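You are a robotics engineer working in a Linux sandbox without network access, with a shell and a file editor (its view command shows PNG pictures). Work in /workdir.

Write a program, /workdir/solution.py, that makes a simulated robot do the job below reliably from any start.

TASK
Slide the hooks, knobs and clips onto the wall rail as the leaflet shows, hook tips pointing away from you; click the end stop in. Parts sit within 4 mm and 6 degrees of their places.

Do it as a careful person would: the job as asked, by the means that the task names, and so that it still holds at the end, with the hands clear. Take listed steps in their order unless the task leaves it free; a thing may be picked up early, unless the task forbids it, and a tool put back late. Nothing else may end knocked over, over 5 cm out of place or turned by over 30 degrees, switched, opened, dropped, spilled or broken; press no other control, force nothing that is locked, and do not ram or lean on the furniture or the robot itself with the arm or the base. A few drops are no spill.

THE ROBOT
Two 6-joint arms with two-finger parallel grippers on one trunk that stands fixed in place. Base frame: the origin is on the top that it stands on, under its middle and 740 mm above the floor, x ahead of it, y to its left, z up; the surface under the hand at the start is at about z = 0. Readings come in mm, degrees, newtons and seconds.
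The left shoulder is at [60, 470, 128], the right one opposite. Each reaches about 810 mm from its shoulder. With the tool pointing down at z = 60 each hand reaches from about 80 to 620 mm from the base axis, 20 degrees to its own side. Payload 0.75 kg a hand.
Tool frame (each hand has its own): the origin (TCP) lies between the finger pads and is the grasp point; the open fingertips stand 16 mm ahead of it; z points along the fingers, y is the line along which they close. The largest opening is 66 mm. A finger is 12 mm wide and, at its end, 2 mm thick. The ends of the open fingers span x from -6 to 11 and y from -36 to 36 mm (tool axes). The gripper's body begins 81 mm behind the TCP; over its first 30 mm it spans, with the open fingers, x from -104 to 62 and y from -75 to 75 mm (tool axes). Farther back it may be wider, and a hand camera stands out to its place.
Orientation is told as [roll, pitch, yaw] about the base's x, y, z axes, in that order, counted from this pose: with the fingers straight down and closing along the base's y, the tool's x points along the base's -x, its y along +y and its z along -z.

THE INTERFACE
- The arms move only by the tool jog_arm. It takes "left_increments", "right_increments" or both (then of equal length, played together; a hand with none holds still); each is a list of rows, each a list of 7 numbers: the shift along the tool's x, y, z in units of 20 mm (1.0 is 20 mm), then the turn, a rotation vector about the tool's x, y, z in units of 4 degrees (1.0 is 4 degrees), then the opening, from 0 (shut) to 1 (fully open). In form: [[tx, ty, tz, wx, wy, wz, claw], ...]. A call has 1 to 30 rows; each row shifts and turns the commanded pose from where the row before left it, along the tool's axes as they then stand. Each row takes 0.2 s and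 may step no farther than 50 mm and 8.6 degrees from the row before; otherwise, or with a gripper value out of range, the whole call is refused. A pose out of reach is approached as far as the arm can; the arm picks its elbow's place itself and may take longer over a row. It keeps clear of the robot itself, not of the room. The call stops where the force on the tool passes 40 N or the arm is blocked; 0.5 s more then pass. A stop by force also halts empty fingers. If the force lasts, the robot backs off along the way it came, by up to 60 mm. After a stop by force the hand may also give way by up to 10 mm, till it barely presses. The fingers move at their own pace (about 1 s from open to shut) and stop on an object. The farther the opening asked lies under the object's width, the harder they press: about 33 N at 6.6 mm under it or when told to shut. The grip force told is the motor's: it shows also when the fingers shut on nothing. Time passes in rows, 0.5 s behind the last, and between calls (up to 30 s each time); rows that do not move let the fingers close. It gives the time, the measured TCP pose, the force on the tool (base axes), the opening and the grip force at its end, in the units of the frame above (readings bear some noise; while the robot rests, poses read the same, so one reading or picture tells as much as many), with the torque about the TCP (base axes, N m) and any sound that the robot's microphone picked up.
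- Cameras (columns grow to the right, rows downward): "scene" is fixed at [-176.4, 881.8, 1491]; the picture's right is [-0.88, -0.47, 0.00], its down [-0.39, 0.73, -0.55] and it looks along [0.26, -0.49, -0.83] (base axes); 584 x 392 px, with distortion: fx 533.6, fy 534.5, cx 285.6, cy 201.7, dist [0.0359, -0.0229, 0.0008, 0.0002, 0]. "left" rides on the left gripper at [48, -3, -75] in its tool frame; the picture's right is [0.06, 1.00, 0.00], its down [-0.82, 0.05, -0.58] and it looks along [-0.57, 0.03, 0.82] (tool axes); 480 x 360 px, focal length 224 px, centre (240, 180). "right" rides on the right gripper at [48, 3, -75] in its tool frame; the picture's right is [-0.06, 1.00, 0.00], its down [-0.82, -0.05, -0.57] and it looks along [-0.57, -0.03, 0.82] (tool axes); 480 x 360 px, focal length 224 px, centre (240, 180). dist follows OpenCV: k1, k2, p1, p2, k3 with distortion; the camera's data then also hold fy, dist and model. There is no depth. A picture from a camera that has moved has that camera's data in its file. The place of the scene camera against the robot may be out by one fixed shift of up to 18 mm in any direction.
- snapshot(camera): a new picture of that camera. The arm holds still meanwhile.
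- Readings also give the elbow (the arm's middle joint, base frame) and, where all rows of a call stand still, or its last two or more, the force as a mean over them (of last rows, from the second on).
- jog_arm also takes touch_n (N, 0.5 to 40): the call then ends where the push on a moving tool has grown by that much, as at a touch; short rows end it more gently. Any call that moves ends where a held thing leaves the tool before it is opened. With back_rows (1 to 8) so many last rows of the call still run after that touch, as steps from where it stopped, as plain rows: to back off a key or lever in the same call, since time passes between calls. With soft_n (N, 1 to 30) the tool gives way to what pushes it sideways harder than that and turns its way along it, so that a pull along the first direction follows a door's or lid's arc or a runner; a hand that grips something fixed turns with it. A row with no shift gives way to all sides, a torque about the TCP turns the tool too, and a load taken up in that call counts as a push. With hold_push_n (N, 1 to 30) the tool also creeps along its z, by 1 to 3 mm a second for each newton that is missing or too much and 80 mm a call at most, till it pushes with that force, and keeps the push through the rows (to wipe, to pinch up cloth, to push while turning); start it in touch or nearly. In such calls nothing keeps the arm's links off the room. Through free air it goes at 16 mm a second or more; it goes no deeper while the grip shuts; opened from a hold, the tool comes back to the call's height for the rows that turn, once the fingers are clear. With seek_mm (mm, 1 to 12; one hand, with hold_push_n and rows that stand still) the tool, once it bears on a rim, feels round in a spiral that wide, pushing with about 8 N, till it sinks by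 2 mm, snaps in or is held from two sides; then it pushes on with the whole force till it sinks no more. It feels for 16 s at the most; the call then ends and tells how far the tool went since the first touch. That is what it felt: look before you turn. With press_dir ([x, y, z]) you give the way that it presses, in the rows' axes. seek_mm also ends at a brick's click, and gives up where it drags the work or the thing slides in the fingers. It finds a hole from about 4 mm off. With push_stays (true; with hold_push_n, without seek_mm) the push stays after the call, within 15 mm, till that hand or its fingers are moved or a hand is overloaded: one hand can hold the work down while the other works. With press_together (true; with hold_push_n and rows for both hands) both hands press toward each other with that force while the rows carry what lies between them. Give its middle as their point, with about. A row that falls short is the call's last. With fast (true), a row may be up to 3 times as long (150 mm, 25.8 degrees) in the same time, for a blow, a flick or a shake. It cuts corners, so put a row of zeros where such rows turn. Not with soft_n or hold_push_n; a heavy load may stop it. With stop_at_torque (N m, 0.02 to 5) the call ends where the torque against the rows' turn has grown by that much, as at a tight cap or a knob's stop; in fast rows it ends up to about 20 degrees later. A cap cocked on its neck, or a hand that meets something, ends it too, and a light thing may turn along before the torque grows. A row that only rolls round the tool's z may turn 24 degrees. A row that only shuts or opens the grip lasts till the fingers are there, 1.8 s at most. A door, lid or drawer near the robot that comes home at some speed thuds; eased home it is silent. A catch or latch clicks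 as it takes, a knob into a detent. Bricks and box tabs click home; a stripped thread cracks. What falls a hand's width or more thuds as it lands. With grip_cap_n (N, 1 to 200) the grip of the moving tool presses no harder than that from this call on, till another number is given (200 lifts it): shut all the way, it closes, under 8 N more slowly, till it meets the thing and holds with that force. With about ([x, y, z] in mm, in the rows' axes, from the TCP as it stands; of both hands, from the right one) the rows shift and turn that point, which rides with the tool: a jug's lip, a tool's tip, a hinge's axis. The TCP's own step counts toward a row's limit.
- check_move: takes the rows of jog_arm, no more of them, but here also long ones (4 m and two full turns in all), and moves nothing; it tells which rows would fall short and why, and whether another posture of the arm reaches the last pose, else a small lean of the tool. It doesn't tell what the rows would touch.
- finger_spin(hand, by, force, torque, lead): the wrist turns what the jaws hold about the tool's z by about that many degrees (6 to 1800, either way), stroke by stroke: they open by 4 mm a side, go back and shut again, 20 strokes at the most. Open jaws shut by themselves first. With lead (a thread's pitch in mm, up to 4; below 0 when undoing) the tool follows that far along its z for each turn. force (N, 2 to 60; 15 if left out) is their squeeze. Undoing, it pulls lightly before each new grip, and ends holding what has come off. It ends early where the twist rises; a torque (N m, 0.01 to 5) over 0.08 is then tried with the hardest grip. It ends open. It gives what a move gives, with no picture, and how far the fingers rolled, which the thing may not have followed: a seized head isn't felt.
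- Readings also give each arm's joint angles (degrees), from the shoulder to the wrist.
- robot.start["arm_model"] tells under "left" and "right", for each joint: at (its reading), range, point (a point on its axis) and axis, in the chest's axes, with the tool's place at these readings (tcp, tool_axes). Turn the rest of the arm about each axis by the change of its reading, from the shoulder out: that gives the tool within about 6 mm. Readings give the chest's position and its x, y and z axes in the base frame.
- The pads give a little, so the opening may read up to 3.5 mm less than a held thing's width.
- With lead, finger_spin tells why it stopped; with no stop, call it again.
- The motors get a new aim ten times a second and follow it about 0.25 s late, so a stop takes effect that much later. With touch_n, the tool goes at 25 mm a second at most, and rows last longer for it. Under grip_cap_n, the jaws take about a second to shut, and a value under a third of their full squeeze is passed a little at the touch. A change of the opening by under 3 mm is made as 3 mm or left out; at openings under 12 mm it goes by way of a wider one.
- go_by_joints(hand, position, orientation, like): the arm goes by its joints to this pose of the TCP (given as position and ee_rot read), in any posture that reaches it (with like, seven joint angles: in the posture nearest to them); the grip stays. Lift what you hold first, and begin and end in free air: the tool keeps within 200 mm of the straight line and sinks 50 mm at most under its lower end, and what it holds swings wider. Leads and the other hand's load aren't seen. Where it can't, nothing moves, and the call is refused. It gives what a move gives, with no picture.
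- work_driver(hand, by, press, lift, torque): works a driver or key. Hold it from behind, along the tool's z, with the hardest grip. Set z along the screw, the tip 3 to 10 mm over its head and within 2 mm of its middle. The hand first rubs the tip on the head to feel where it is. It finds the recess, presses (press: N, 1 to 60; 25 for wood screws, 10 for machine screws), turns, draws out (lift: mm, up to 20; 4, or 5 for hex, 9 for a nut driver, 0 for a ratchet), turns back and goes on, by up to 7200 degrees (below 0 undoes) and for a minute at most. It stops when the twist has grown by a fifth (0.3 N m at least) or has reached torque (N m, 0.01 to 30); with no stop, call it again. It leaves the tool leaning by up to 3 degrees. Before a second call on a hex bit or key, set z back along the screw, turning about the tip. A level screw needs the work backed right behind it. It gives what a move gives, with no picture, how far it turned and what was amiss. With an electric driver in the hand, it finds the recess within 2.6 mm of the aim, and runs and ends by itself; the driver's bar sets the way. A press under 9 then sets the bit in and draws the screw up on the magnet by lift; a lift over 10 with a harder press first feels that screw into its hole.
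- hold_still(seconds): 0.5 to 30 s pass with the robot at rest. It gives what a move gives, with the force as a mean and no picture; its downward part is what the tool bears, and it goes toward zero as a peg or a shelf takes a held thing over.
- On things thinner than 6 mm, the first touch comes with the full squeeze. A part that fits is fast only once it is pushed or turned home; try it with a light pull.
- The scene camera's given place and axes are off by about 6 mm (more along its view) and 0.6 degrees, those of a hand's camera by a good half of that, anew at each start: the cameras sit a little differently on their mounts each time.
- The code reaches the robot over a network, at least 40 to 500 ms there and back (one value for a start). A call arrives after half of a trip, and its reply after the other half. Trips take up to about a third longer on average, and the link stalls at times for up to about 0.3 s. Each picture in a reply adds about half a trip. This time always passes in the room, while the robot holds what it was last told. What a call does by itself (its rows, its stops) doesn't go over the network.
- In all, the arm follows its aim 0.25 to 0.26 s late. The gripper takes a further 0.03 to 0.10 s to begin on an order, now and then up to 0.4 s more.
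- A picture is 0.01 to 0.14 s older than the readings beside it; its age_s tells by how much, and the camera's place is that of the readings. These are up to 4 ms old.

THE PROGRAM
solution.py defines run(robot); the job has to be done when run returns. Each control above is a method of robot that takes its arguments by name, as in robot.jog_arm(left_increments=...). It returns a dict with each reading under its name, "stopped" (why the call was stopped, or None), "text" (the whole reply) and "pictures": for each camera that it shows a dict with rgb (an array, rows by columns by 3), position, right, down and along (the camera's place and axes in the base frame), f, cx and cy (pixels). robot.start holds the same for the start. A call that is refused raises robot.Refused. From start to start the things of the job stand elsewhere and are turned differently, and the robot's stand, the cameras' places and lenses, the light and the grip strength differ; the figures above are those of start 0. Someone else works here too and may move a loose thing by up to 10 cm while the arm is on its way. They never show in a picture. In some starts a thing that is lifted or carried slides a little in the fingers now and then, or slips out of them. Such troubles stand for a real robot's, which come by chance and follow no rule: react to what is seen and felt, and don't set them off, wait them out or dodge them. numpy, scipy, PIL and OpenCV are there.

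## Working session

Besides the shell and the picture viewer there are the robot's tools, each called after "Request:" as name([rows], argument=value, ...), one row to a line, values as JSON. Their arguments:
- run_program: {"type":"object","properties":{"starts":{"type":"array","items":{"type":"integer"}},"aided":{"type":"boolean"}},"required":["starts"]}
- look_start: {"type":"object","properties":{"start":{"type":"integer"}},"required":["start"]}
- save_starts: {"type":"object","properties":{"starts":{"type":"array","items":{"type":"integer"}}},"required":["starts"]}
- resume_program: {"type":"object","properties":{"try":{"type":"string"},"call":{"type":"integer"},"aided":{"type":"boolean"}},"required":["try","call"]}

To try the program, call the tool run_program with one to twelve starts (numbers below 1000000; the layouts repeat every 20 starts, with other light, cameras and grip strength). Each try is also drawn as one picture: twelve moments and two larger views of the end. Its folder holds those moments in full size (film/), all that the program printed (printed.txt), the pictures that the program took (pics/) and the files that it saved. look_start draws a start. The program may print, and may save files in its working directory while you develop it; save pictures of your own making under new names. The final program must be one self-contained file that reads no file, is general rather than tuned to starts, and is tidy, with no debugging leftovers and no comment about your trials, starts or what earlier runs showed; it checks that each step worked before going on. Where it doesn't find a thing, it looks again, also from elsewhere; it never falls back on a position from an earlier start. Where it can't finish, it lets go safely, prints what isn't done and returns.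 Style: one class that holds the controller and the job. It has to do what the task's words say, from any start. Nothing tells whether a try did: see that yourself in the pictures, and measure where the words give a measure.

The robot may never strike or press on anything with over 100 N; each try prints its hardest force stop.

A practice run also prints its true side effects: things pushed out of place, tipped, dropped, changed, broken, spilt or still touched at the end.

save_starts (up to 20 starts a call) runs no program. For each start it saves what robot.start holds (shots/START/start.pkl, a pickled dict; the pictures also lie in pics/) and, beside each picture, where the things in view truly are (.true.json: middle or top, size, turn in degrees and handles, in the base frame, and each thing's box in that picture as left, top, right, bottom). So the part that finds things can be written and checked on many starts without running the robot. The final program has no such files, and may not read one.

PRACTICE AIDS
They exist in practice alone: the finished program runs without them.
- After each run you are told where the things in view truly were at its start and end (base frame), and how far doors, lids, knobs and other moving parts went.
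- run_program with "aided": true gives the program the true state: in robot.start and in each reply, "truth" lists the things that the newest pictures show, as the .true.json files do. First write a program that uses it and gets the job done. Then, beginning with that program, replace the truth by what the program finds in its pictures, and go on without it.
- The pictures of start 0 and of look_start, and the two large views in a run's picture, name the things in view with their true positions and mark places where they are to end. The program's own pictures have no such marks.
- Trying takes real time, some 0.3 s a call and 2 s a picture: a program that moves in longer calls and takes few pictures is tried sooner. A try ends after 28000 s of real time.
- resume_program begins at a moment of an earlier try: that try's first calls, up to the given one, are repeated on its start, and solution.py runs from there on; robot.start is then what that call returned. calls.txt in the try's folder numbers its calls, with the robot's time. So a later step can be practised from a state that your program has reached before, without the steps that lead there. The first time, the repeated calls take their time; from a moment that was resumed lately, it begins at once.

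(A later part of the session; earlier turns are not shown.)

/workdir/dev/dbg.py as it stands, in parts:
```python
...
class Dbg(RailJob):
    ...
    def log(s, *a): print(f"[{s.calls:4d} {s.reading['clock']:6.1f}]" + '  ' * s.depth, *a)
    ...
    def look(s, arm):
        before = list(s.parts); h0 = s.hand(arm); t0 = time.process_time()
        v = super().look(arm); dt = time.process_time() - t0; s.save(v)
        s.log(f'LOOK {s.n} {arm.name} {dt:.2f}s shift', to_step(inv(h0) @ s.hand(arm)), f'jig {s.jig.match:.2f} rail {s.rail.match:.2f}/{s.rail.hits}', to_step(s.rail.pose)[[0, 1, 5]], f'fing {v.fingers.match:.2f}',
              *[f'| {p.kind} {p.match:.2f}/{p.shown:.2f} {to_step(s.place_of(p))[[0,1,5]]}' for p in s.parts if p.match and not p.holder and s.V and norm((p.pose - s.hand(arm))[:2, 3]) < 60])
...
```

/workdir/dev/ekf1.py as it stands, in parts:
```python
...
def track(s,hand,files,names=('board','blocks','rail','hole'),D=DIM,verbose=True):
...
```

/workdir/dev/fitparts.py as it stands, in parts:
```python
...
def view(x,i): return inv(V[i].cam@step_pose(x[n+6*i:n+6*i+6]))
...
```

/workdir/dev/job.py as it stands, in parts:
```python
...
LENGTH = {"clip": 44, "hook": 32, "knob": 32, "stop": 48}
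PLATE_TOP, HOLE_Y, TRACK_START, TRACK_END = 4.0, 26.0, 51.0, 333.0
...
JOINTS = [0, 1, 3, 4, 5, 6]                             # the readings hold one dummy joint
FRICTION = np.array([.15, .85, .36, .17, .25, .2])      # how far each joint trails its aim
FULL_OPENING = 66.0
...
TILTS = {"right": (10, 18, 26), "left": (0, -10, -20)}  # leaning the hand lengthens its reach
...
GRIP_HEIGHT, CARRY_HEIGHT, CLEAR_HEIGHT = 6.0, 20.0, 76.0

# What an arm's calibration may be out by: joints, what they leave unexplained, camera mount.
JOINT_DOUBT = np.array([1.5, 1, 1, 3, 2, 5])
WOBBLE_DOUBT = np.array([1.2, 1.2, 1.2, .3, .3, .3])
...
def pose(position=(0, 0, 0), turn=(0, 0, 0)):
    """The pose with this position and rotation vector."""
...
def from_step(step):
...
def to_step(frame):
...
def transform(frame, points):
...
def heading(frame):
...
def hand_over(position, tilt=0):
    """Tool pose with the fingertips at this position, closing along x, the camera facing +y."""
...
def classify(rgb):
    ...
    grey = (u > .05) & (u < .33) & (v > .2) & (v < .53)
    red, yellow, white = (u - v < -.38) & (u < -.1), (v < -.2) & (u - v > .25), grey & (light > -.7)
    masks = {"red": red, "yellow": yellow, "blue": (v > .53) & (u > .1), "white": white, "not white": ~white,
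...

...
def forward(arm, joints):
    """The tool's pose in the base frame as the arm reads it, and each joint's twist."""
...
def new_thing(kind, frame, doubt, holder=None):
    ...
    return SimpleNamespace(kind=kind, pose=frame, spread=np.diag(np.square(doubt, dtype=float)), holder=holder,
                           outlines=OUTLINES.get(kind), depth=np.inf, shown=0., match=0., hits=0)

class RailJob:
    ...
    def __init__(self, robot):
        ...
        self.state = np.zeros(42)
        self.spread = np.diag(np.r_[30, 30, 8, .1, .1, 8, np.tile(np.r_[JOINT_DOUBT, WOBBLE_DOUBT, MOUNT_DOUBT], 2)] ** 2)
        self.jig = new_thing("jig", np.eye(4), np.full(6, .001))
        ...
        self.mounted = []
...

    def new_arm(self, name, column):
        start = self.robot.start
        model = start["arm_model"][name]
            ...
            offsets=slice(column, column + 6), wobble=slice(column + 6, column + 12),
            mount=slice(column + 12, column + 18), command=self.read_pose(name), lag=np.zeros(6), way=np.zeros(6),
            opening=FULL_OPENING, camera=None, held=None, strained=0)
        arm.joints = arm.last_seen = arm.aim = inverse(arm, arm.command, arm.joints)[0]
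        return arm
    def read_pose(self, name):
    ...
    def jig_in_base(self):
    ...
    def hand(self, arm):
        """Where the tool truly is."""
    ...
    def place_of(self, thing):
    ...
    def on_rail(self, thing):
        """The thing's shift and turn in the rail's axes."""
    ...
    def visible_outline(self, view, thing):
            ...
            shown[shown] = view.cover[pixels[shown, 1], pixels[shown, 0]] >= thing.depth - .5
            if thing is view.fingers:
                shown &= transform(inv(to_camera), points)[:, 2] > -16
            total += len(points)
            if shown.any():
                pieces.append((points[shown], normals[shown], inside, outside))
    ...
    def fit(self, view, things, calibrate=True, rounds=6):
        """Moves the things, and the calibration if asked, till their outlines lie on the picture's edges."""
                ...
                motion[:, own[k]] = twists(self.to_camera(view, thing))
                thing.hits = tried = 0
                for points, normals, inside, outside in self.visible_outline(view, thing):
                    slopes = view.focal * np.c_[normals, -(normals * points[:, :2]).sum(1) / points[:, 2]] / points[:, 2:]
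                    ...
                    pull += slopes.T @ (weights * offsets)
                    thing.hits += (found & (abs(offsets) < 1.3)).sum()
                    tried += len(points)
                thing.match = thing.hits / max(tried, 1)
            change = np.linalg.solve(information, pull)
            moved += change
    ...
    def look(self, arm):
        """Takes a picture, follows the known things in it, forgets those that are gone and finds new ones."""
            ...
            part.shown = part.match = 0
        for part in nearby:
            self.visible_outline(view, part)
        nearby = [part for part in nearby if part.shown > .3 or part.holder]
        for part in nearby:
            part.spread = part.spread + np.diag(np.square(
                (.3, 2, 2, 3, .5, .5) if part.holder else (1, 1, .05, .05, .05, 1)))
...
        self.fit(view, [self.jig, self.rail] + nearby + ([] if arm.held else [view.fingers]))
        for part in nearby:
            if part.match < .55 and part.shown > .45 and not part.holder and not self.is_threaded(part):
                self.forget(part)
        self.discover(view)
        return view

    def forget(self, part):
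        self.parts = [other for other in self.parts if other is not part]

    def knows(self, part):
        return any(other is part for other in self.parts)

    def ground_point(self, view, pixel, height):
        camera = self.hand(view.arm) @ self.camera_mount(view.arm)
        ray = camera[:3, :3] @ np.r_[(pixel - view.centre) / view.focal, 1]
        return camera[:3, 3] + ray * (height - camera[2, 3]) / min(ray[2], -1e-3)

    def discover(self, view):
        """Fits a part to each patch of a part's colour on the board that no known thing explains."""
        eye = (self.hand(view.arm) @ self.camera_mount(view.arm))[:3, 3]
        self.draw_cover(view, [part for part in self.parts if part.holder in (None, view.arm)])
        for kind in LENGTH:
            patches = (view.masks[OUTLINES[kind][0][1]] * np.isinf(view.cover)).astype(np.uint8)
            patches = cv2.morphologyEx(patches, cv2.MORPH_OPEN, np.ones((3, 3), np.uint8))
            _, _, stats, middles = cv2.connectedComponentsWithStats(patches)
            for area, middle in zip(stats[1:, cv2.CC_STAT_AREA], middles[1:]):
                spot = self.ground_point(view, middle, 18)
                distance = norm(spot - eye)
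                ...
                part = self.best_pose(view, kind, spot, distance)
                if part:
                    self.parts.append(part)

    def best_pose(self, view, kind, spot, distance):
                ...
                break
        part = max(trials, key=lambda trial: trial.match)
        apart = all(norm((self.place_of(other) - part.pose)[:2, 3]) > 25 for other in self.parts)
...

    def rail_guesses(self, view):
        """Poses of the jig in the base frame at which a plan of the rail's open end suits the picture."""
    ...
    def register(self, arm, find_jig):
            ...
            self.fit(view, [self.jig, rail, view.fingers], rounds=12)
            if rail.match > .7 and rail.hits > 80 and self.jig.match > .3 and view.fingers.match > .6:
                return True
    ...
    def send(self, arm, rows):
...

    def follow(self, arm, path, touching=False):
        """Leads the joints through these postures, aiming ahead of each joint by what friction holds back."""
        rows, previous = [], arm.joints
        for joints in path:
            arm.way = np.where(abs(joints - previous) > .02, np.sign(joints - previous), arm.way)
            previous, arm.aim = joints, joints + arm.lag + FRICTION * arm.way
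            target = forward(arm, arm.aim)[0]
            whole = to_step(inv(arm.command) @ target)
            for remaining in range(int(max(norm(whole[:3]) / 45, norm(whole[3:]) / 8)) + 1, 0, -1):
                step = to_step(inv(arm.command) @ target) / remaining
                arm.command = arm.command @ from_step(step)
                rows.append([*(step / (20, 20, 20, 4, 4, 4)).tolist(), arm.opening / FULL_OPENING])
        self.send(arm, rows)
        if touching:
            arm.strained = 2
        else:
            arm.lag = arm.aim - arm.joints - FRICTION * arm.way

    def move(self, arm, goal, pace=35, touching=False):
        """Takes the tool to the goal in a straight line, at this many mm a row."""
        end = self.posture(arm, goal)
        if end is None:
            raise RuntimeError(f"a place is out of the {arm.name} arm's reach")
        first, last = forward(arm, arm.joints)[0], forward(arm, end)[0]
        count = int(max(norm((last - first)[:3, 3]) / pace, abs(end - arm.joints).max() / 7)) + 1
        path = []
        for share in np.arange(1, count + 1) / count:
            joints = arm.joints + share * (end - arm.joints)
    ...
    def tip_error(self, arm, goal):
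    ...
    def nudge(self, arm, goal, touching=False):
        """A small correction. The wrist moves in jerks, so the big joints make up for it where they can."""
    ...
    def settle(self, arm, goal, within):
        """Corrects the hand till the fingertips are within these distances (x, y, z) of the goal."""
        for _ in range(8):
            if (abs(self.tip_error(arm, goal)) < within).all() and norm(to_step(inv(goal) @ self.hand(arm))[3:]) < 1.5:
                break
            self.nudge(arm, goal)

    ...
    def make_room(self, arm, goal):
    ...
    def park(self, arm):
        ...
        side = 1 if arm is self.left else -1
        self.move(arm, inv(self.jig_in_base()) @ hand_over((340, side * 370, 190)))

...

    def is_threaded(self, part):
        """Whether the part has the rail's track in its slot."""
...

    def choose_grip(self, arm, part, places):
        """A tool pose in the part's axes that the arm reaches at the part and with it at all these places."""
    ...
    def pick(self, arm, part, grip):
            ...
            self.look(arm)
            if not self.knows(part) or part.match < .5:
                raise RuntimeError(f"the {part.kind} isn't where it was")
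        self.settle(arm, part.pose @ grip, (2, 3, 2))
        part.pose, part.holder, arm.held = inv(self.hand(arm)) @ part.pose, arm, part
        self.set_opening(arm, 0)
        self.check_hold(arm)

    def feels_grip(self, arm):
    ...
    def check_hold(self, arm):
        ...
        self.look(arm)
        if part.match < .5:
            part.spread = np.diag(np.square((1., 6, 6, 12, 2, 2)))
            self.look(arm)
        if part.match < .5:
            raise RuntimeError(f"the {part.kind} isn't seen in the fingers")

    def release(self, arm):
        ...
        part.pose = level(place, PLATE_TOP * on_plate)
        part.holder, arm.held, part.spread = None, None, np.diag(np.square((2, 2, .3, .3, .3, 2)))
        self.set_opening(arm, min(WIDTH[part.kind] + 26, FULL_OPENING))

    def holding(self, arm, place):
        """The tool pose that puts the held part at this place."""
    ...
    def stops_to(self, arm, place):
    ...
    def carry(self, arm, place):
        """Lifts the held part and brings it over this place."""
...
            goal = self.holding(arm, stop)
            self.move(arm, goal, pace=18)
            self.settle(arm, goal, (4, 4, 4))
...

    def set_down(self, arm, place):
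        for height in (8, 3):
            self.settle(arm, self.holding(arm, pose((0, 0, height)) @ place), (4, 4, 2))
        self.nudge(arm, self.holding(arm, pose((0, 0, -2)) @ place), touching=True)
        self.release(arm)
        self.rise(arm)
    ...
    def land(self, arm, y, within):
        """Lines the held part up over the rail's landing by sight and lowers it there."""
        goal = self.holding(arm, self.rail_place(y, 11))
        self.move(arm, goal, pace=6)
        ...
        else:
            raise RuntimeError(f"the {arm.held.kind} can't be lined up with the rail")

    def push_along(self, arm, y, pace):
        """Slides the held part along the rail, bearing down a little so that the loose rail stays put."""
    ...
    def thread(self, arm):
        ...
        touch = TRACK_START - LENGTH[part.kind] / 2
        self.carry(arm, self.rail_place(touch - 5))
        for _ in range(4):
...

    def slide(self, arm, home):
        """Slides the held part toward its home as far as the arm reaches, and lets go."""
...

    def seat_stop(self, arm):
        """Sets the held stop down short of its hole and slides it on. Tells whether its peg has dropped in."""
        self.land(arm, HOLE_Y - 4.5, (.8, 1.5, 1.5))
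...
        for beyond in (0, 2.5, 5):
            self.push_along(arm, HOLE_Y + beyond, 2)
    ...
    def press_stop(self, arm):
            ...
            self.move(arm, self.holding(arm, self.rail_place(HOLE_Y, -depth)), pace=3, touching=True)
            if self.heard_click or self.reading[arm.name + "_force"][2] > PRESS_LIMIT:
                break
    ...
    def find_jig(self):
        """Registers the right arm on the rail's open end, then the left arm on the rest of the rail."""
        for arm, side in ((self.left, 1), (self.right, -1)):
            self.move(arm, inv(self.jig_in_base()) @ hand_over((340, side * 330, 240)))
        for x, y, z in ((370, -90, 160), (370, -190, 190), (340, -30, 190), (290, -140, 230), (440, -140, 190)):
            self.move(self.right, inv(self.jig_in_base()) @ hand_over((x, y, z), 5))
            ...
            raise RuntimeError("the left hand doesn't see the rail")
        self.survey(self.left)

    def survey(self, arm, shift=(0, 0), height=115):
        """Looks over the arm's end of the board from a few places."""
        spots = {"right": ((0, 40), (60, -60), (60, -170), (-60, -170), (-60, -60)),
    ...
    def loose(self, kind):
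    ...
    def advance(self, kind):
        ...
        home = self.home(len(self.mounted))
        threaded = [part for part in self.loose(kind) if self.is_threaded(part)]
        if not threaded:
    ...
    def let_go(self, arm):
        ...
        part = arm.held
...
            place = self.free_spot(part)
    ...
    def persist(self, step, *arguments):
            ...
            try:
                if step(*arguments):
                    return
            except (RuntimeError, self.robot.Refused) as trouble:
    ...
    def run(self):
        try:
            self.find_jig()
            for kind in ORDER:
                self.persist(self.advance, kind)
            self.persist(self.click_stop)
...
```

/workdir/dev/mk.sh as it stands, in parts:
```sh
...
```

```bash
cd /workdir && cat > dev/ed.py <<'E'
class Ed:
    def __init__(s,f='/workdir/dev/job.py'): s.f=f; s.s=open(f).read()
    def rep(s,a,b):
        assert s.s.count(a)==1,(s.s.count(a),a)
        s.s=s.s.replace(a,b)
    def cut(s,a,b,new):
        assert s.s.count(a)==1,(s.s.count(a),a)
        i=s.s.index(a); j=s.s.index(b,i+1); s.s=s.s[:i]+new+s.s[j:]
    def save(s): open(s.f,'w').write(s.s)
E
python - <<'E'
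import sys; sys.path.insert(0,'dev')
from ed import Ed
e=Ed(); rep=e.rep; cut=e.cut
rep('''FRICTION = np.array([.15, .85, .36, .17, .25, .2])      # how far each joint trails its aim''',
    '''FRICTION = np.array([.15, 1.05, .5, .14, .3, .18])      # how far each joint trails its aim''')
rep('''PRESS_LIMIT = 32.0                                      # newtons, on the end stop''',
    '''CONTACT_FORCE, PRESS_LIMIT = 9.0, 32.0                  # newtons''')
rep('''red, yellow, white = (u - v < -.38) & (u < -.1), (v < -.2) & (u - v > .25), grey & (light > -.7)''',
    '''red, white = (u - v < -.38) & (u < -.1), grey & (light > -.7)
    yellow = (v < -.2) & (u - v > .25) & ((light > -1.3) | (v < -.5))''')
rep('''depth=np.inf, shown=0., match=0., hits=0)''','''threaded=False, depth=np.inf, shown=0., tried=0, match=0.)''')
rep('''command=self.read_pose(name), lag=np.zeros(6), way=np.zeros(6),
''','''command=self.read_pose(name),
            friction=FRICTION, lag=np.zeros(6), usual_lag=np.zeros(6), way=np.zeros(6),
''')
rep('''camera=None, held=None, strained=0)''','''camera=None, held=None, aloft=False, strained=0)''')
rep('''        self.heard_click = False

''','''        self.heard_click = False
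        self.jig_found = False

''')
rep('''            if thing is view.fingers:
                shown &= transform(inv(to_camera), points)[:, 2] > -16
            total += len(points)
''','''            _, y, z = transform(inv(to_camera), points).T
            trusted = np.full(len(points), True)
            if thing is view.fingers:
                trusted = z > -16
            elif thing.threaded:
                trusted = (z > 12) | (y > 1 - LENGTH[thing.kind] / 2)   # the near face mirrors the rail
            shown &= trusted
            total += trusted.sum()
''')
rep('''                thing.hits = tried = 0
''','''                hits = thing.tried = 0
''')
rep('''                    thing.hits += (found & (abs(offsets) < 1.3)).sum()
                    tried += len(points)
                thing.match = thing.hits / max(tried, 1)
''','''                    hits += (found & (abs(offsets) < 1.3)).sum()
                    thing.tried += len(points)
                thing.match = hits / max(thing.tried, 1)
''')
cut('''        for part in nearby:
            part.spread = part.spread + np.diag''','''    def forget(self''','''        for part in nearby:
            drift = (.3, 2, .3, .5, .3, .3) if part.threaded else (.3, 2, 2, 3, .5, .5) if part.holder \\
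                else (1, 1, .05, .05, .05, 1)
            part.spread = part.spread + np.diag(np.square(drift))
        self.rail.spread = self.rail.spread + np.diag(np.square((.7, .3, 0, 0, 0, .2))) * (1 if arm.strained else .05)
        self.fit(view, [self.jig, self.rail] + nearby + ([] if arm.held else [view.fingers]))
        if self.rail.tried > 60 and self.rail.match < .3:
            self.jig_found = False
            raise RuntimeError("the rail isn't where it was")
        for part in nearby:
            if not part.holder and not part.threaded:
                self.reconsider(view, part)
        self.discover(view)
        for part in self.parts:
            self.pin(part)
        return view

    def reconsider(self, view, part):
        """Tries other turns for a loose part that fits badly, and forgets it if it is gone."""
        if part.match < .8 and part.shown > .8:
            other = self.best_pose(view, part.kind, part.pose[:3, 3], part.depth)
            if other.match > max(part.match + .1, .7):
                part.pose, part.spread, part.match = other.pose, other.spread, other.match
        if part.match < .5 and part.shown > .45:
            self.forget(part)

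    def pin(self, part):
        """A part that has the track in its slot can only move along the rail."""
        if part.kind != "stop" and not part.holder and self.on_landing(part):
            part.threaded |= self.on_rail(part)[1] + LENGTH[part.kind] / 2 > TRACK_START + 5
        if part.threaded:
            place = self.rail_place(self.on_rail(part)[1])
            part.pose = inv(self.hand(part.holder)) @ place if part.holder else place

''')
rep('''                if part:
                    self.parts.append(part)
''','''                if part.match > .7 and part.shown > .6 \\
                        and all(norm((self.place_of(other) - part.pose)[:2, 3]) > 25 for other in self.parts):
                    self.parts.append(part)
''')
cut('''        part = max(trials, key''','''    def rail_guesses''','''        part = max(trials, key=lambda trial: trial.match - abs(heading(trial.pose)) / 2000)
        part.spread = part.spread + np.diag(np.square((2, 2, 0, 0, 0, 3)))
        return part

''')
rep('''rail.match > .7 and rail.hits > 80 and''','''rail.match > .7 and rail.tried > 90 and''')
cut('''    def follow(self''','''    def move(self''','''    def follow(self, arm, path, touching=False):
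        """Leads the joints through these postures, aiming ahead of each joint by what friction holds back."""
        rows, previous, old_way = [], arm.joints, arm.way
        arm.lag = arm.usual_lag + (arm.lag - arm.usual_lag) * np.exp(-(norm(path[-1] - previous) / 30) ** 2)
        for joints in path:
            arm.way = np.where(abs(joints - previous) > .02, np.sign(joints - previous), arm.way)
            previous, arm.aim = joints, joints + arm.lag + arm.friction * arm.way
            target = forward(arm, arm.aim)[0]
            whole = to_step(inv(arm.command) @ target)
            for remaining in range(int(max(norm(whole[:3]) / 45, norm(whole[3:]) / 8)) + 1, 0, -1):
                step = to_step(inv(arm.command) @ target) / remaining
                arm.command = arm.command @ from_step(step)
                rows.append([*(step / (20, 20, 20, 4, 4, 4)).tolist(), arm.opening / FULL_OPENING])
        self.send(arm, rows)
        if touching or self.push(arm) > CONTACT_FORCE:
            arm.strained = 2
            return
        shortfall = np.clip((path[-1] - arm.joints) * arm.way, -1, 1)
        arm.friction = np.clip(arm.friction + .05 * shortfall * (arm.way * old_way < 0), FRICTION / 2, FRICTION * 2)
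        arm.lag = arm.aim - arm.joints - arm.friction * arm.way
        arm.usual_lag = arm.usual_lag + .1 * (arm.lag - arm.usual_lag)

    def push(self, arm):
        """How hard the tool bears down."""
        return self.reading[arm.name + "_force"][2]

''')
rep('''            if (abs(self.tip_error(arm, goal)) < within).all() and norm(to_step(inv(goal) @ self.hand(arm))[3:]) < 1.5:
                break
''','''            error, turn = self.tip_error(arm, goal), norm(to_step(inv(goal) @ self.hand(arm))[3:])
            if ((abs(error) < within).all() and turn < 1.5) or (error[2] < 0 and self.push(arm) > CONTACT_FORCE):
                break
''')
rep('''self.reading[arm.name + "_force"][2] > PRESS_LIMIT''','''self.push(arm) > PRESS_LIMIT''')
cut('''    def is_threaded(self''','''    def choose_grip''','''    def on_landing(self, part):
        """Whether the part stands on the rail's plate, lined up with the track."""
        x, y, z, _, _, turn = self.on_rail(part)
        return abs(x) < 4 and 0 < y < TRACK_END and abs(z - PLATE_TOP) < 2.5 and abs((turn + 90) % 180 - 90) < 10

''')
rep('''            if not self.knows(part) or part.match < .5:''','''            if not self.knows(part) or part.match < .4:''')
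rep('''        self.settle(arm, part.pose @ grip, (2, 3, 2))
''','''        self.settle(arm, part.pose @ grip, (2, 3, 2))
        if (abs(self.tip_error(arm, part.pose @ grip)) > (4, 6, 3.5)).any():
            raise RuntimeError(f"the fingers don't get down beside the {part.kind}")
''')
rep('''        if part.match < .5:
            part.spread = np.diag(np.square((1., 6, 6, 12, 2, 2)))
            self.look(arm)
        if part.match < .5:
            raise RuntimeError(f"the {part.kind} isn't seen in the fingers")
''','''        if part.match < .5 and not part.threaded:
            part.spread = np.diag(np.square((1., 6, 6, 12, 2, 2)))
            self.look(arm)
            if part.match < .4:
                raise RuntimeError(f"the {part.kind} isn't seen in the fingers")
''')
rep('''        part.holder, arm.held, part.spread = None, None, np.diag(np.square((2, 2, .3, .3, .3, 2)))
''','''        part.holder, part.spread = None, np.diag(np.square((2, 2, .3, .3, .3, 2)))
        arm.held, arm.aloft = None, False
''')
rep('''        self.make_room(arm, place)
        for stop in self.stops_to(arm, place):
''','''        self.make_room(arm, place)
        arm.aloft = True
        for stop in self.stops_to(arm, place):
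''')
rep('''    def set_down(self, arm, place):
        for height in (8, 3):
            self.settle(arm, self.holding(arm, pose((0, 0, height)) @ place), (4, 4, 2))
        self.nudge(arm, self.holding(arm, pose((0, 0, -2)) @ place), touching=True)
''','''    def touch_down(self, arm, place):
        arm.aloft = False
        self.nudge(arm, self.holding(arm, pose((0, 0, -3)) @ place), touching=True)

    def set_down(self, arm, place):
        for height in (9, 3):
            self.settle(arm, self.holding(arm, pose((0, 0, height)) @ place), (4, 4, 2))
        self.touch_down(arm, place)
''')
rep('''        """Lines the held part up over the rail's landing by sight and lowers it there."""
''','''        """Lines the held part up over the rail's landing by sight and sets it down there."""
        arm.aloft = True
''')
rep('''            raise RuntimeError(f"the {arm.held.kind} can't be lined up with the rail")
''','''            raise RuntimeError(f"the {arm.held.kind} can't be lined up with the rail")
        self.touch_down(arm, self.rail_place(y))
''')
cut('''        self.carry(arm, self.rail_place(touch - 5))''','''    def slide(self''','''        if not self.on_landing(part):
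            self.carry(arm, self.rail_place(touch - 5))
        for _ in range(4):
            if not arm.aloft:
                self.push_along(arm, touch - 8, 4)
            self.land(arm, touch - 4, (.8, 1.5, 1.5))
            if self.push_along(arm, touch + 8, 3) > touch + 2 and self.push_along(arm, touch + 24, 4) > touch + 14:
                part.threaded = True
                return
        raise RuntimeError(f"the {part.kind} doesn't go onto the track")

''')
rep('''        self.nudge(arm, self.holding(arm, self.rail_place(HOLE_Y - 4.5, -3)), touching=True)
''','')
rep('''        threaded = [part for part in self.loose(kind) if self.is_threaded(part)]''','''        threaded = [part for part in self.loose(kind) if part.threaded]''')
rep('''        if part and self.feels_grip(arm) and self.place_of(part)[2, 3] > PLATE_TOP + 2.5 and not self.is_threaded(part):''',
    '''        if arm.aloft and self.feels_grip(arm):''')
rep('''        for arm, side in ((self.left, 1), (self.right, -1)):
            self.move(arm, inv(self.jig_in_base()) @ hand_over((340, side * 330, 240)))
''','''        self.first_jig, self.state[:6] = self.jig_in_base(), 0
        self.spread[:6], self.spread[:, :6] = 0, 0
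        self.spread[:6, :6] = np.diag(JIG_DOUBT ** 2)
        self.rail.pose = np.eye(4)
        for arm in (self.left, self.right):
            self.park(arm)
''')
rep('''np.r_[30, 30, 8, .1, .1, 8, np.tile(''','''np.r_[JIG_DOUBT, np.tile(''')
rep('''JOINT_DOUBT = ''','''JIG_DOUBT = np.array([30, 30, 8, .1, .1, 8])
JOINT_DOUBT = ''')
rep('''# What an arm's calibration may be out by: joints, what they leave unexplained, camera mount.''','''# What the calibration may be out by: the jig's place, the joints, what they leave unexplained, a camera's mount.''')
rep('''hand_over((340, side * 370, 190))''','''hand_over((340, side * 370, 220))''')
rep('''        self.survey(self.left)

''','''        self.survey(self.left)
        self.jig_found = True

''')
rep('''            try:
                if step(*arguments):''','''            try:
                if not self.jig_found:
                    self.find_jig()
                if step(*arguments):''')
rep('''        try:
            self.find_jig()
            for kind''','''        try:
            for kind''')
e.save()
d=Ed('/workdir/dev/dbg.py')
d.rep("{s.rail.hits}","{s.rail.tried}")
d.rep("        v = super().look(arm); dt","        try: v = super().look(arm)\n        except RuntimeError: s.log('LOOK FAILED', s.n, s.rail.match, s.rail.tried); raise\n        dt")
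d.rep("seat_stop","seat_stop find_jig")
d.save()
E
dev/mk.sh; grep -n "is_threaded\|\.hits" solution.py
```

```text
(no output)
```

Request:
run_program(starts=[0], aided=true)

```text
start 0: the program ran to its end; ended at 655 s after 620 calls; force stops 0; side effects: none; picture: runs/015_start0/film.png
truly, at the start (base frame, mm): broom clip middle [455.0, 320.0, 48.0], turned -90.0 degrees; sliding hook middle [292.0, -170.0, 47.0], turned -90.0 degrees; sliding knob middle [310.0, 395.0, 43.0], turned -90.0 degrees; sliding hook middle [387.0, -245.0, 47.0], turned -90.0 degrees; broom clip middle [310.0, 320.0, 48.0], turned -90.0 degrees; sliding hook middle [387.0, -170.0, 47.0], turned -90.0 degrees; sliding knob middle [290.0, -245.0, 43.0], turned -90.0 degrees; sliding hook middle [457.0, 395.0, 47.0], turned -90.0 degrees; end stop middle [475.0, -207.0, 30.0], turned -90.0 degrees; wall rail middle [375.0, 75.0, 31.0], turned -90.0 degrees; hook rail jig board middle [375.0, 75.0, 17.0], turned -90.0 degrees; hook rail leaflet middle [648.0, 68.0, 133.0], turned -90.0 degrees
truly, at the end (base frame, mm): broom clip middle [375.0, 84.0, 53.0], turned -90.0 degrees; sliding hook middle [377.0, 122.0, 52.0], turned -90.0 degrees; sliding knob middle [374.0, 154.0, 48.0], turned -90.0 degrees; sliding hook middle [377.0, 46.0, 52.0], turned -90.0 degrees; broom clip middle [374.0, 224.0, 53.0], turned -90.0 degrees; sliding hook middle [376.0, 186.0, 52.0], turned -90.0 degrees; sliding knob middle [375.0, 14.0, 48.0], turned -89.0 degrees; sliding hook middle [378.0, -18.0, 52.0], turned -90.0 degrees; end stop middle [375.0, -59.0, 31.0], turned -90.0 degrees; folded yellow t-shirt middle [315.0, -472.0, 31.0], turned -89.0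 degrees; folded yellow t-shirt middle [325.0, -468.0, 10.0], turned -91.0 degrees; wall rail middle [374.0, 84.0, 31.0], turned -90.0 degrees; yellow t-shirt middle [610.0, -466.0, 28.0], its own corners (two of the hem, then the upper outer ends) [[547.0, -448.0, 2.0], [576.0, -535.0, 2.0], [606.0, -562.0, 1.0], [566.0, -383.0, 1.0]], the middle of its top edge [710.0, -487.0, 2.0], 20% lying open; hook rail jig board middle [374.0, 84.0, 17.0], turned -90.0 degrees

[ 605  632.7]     move right [-1.8 29.  -4.9] err [ 0.3  0.2 11.3] [-0.4  0.1 -0.1] F [-6.3, -8.5, 16.0] lag [ 0.   0.6 -1.5  0.4  0.8  0. ]
[ 606  634.3]     TEXT ['heard: snap']
[ 606  634.3]     move right [-1.8 29.  -7.9] err [ 0.1  0.  13.2] [-0.2  0.1 -0.1] F [-6.0, -9.4, 19.7] lag [ 0.   0.6 -1.5  0.4  0.8  0. ]
[ 606  634.3]   RELEASE right
[ 609  638.2]   move right [-1.6 29.5 76. ] err [-0.1  1.1  0. ] [-0.1  0.3  0.1] F [-0.7, -0.9, -2.5] lag [-0.1  0.1 -0.5  0.4  0.  -0.1]
[ 610  638.2]   LOOK 231 right 0.23s shift [-0.5  0.4  0.1  0.7 -0.3  0.6] jig 0.34 rail 0.00/5 [-1.9  3.8  0. ] fing 1.00 | stop 0.72/1.00 [-2.6 30.2 -0.4] | hook 1.00/0.99 [-2.  72.1  0. ]
[ 610  638.2] INSPECT
[ 610  638.2]   PARK right
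[ 611  641.4]     move right [ -39.8 -280.3  197.9] err [-0.1  2.6  3.1] [ 0.3 -1.1  0.1] F [3.1, -0.3, 1.3] lag [ 0.3  0.6 -0.5 -0.8  0.2  0.1]
[ 612  643.9]   move left [  0. 190. 100.] err [0.4 0.1 0.6] [ 0.  -0.2 -0. ] F [-2.8, 4.0, -1.3] lag [-0.3 -0.6 -0.1  0.5 -0.  -0.5]
[ 613  643.9]   LOOK 232 left 0.20s shift [ 2.5  2.2  1.3  0.1 -0.   0.2] jig 0.44 rail 0.06/35 [-2.   3.7  0.1] fing 1.00 | hook 0.95/0.56 [ -2.3 136.3   0.1] | hook 1.00/0.92 [ -2.4 211.5   0.1] | clip 0.93/1.00 [ -2.4 173.4   0.1] | knob 0.84/0.94 [ -2.5 243.5   0.1]
[ 613  643.9]   PARK left
[ 614  646.8]     move left [-35.2 459.7 198.9] err [-5.  -2.5  2.5] [0.4 0.5 0. ] F [2.2, -1.3, 0.3] lag [-0.8  0.6 -1.   0.   0.3 -0.9]
[ 615  649.7]   move right [  0.  60. 100.] err [-1.9 -1.4 -1.8] [-0.   0.4 -0.1] F [-3.2, -3.5, -2.5] lag [-0.   0.5 -1.4  0.3  0.3 -0. ]
[ 616  649.7]   LOOK 233 right 0.23s shift [-1.1  0.2  0.2 -0.  -0.1 -0.1] jig 0.52 rail 0.00/14 [-2.   3.7  0.1] fing 0.99 | knob 0.90/0.86 [ -2.2 104.    0.1] | stop 0.65/0.53 [-2.8 30.5 -0. ] | hook 0.96/1.00 [-2.2 72.3  0.1]
[ 617  651.5]   move right [  0.   0. 100.] err [1.9 0.6 2.2] [ 0.2 -0.4  0.3] F [3.1, 4.4, 1.4] lag [ 0.2  0.4 -0.8  0.1  0.2 -0.1]
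[ 618  651.5]   LOOK 234 right 0.25s shift [ 0.2 -0.3  0.2 -0.2  0.1 -0.2] jig 0.43 rail 0.18/17 [-2.1  4.2  0.1] fing 0.98 | stop 0.79/1.00 [-2.2 28.8 -0.4]
Done: all parts are on the rail and the end stop has clicked in.
[ 618  651.5] PARK left
[ 619  652.9]   move left [-35.3 459.7 198.7] err [ 1.3  1.5 -0.5] [-0.4  0.  -0.1] F [-2.1, 0.2, -1.4] lag [-0.3  0.2 -0.7 -0.1  0.  -0.6]
[ 619  652.9] PARK right
[ 620  655.3]   move right [ -39.9 -280.3  197.6] err [-0.9  1.3  5.6] [ 0.7 -1.   0. ] F [3.2, 0.7, 1.1] lag [ 0.3  1.1 -0.5 -0.6  0.1  0.2]
```

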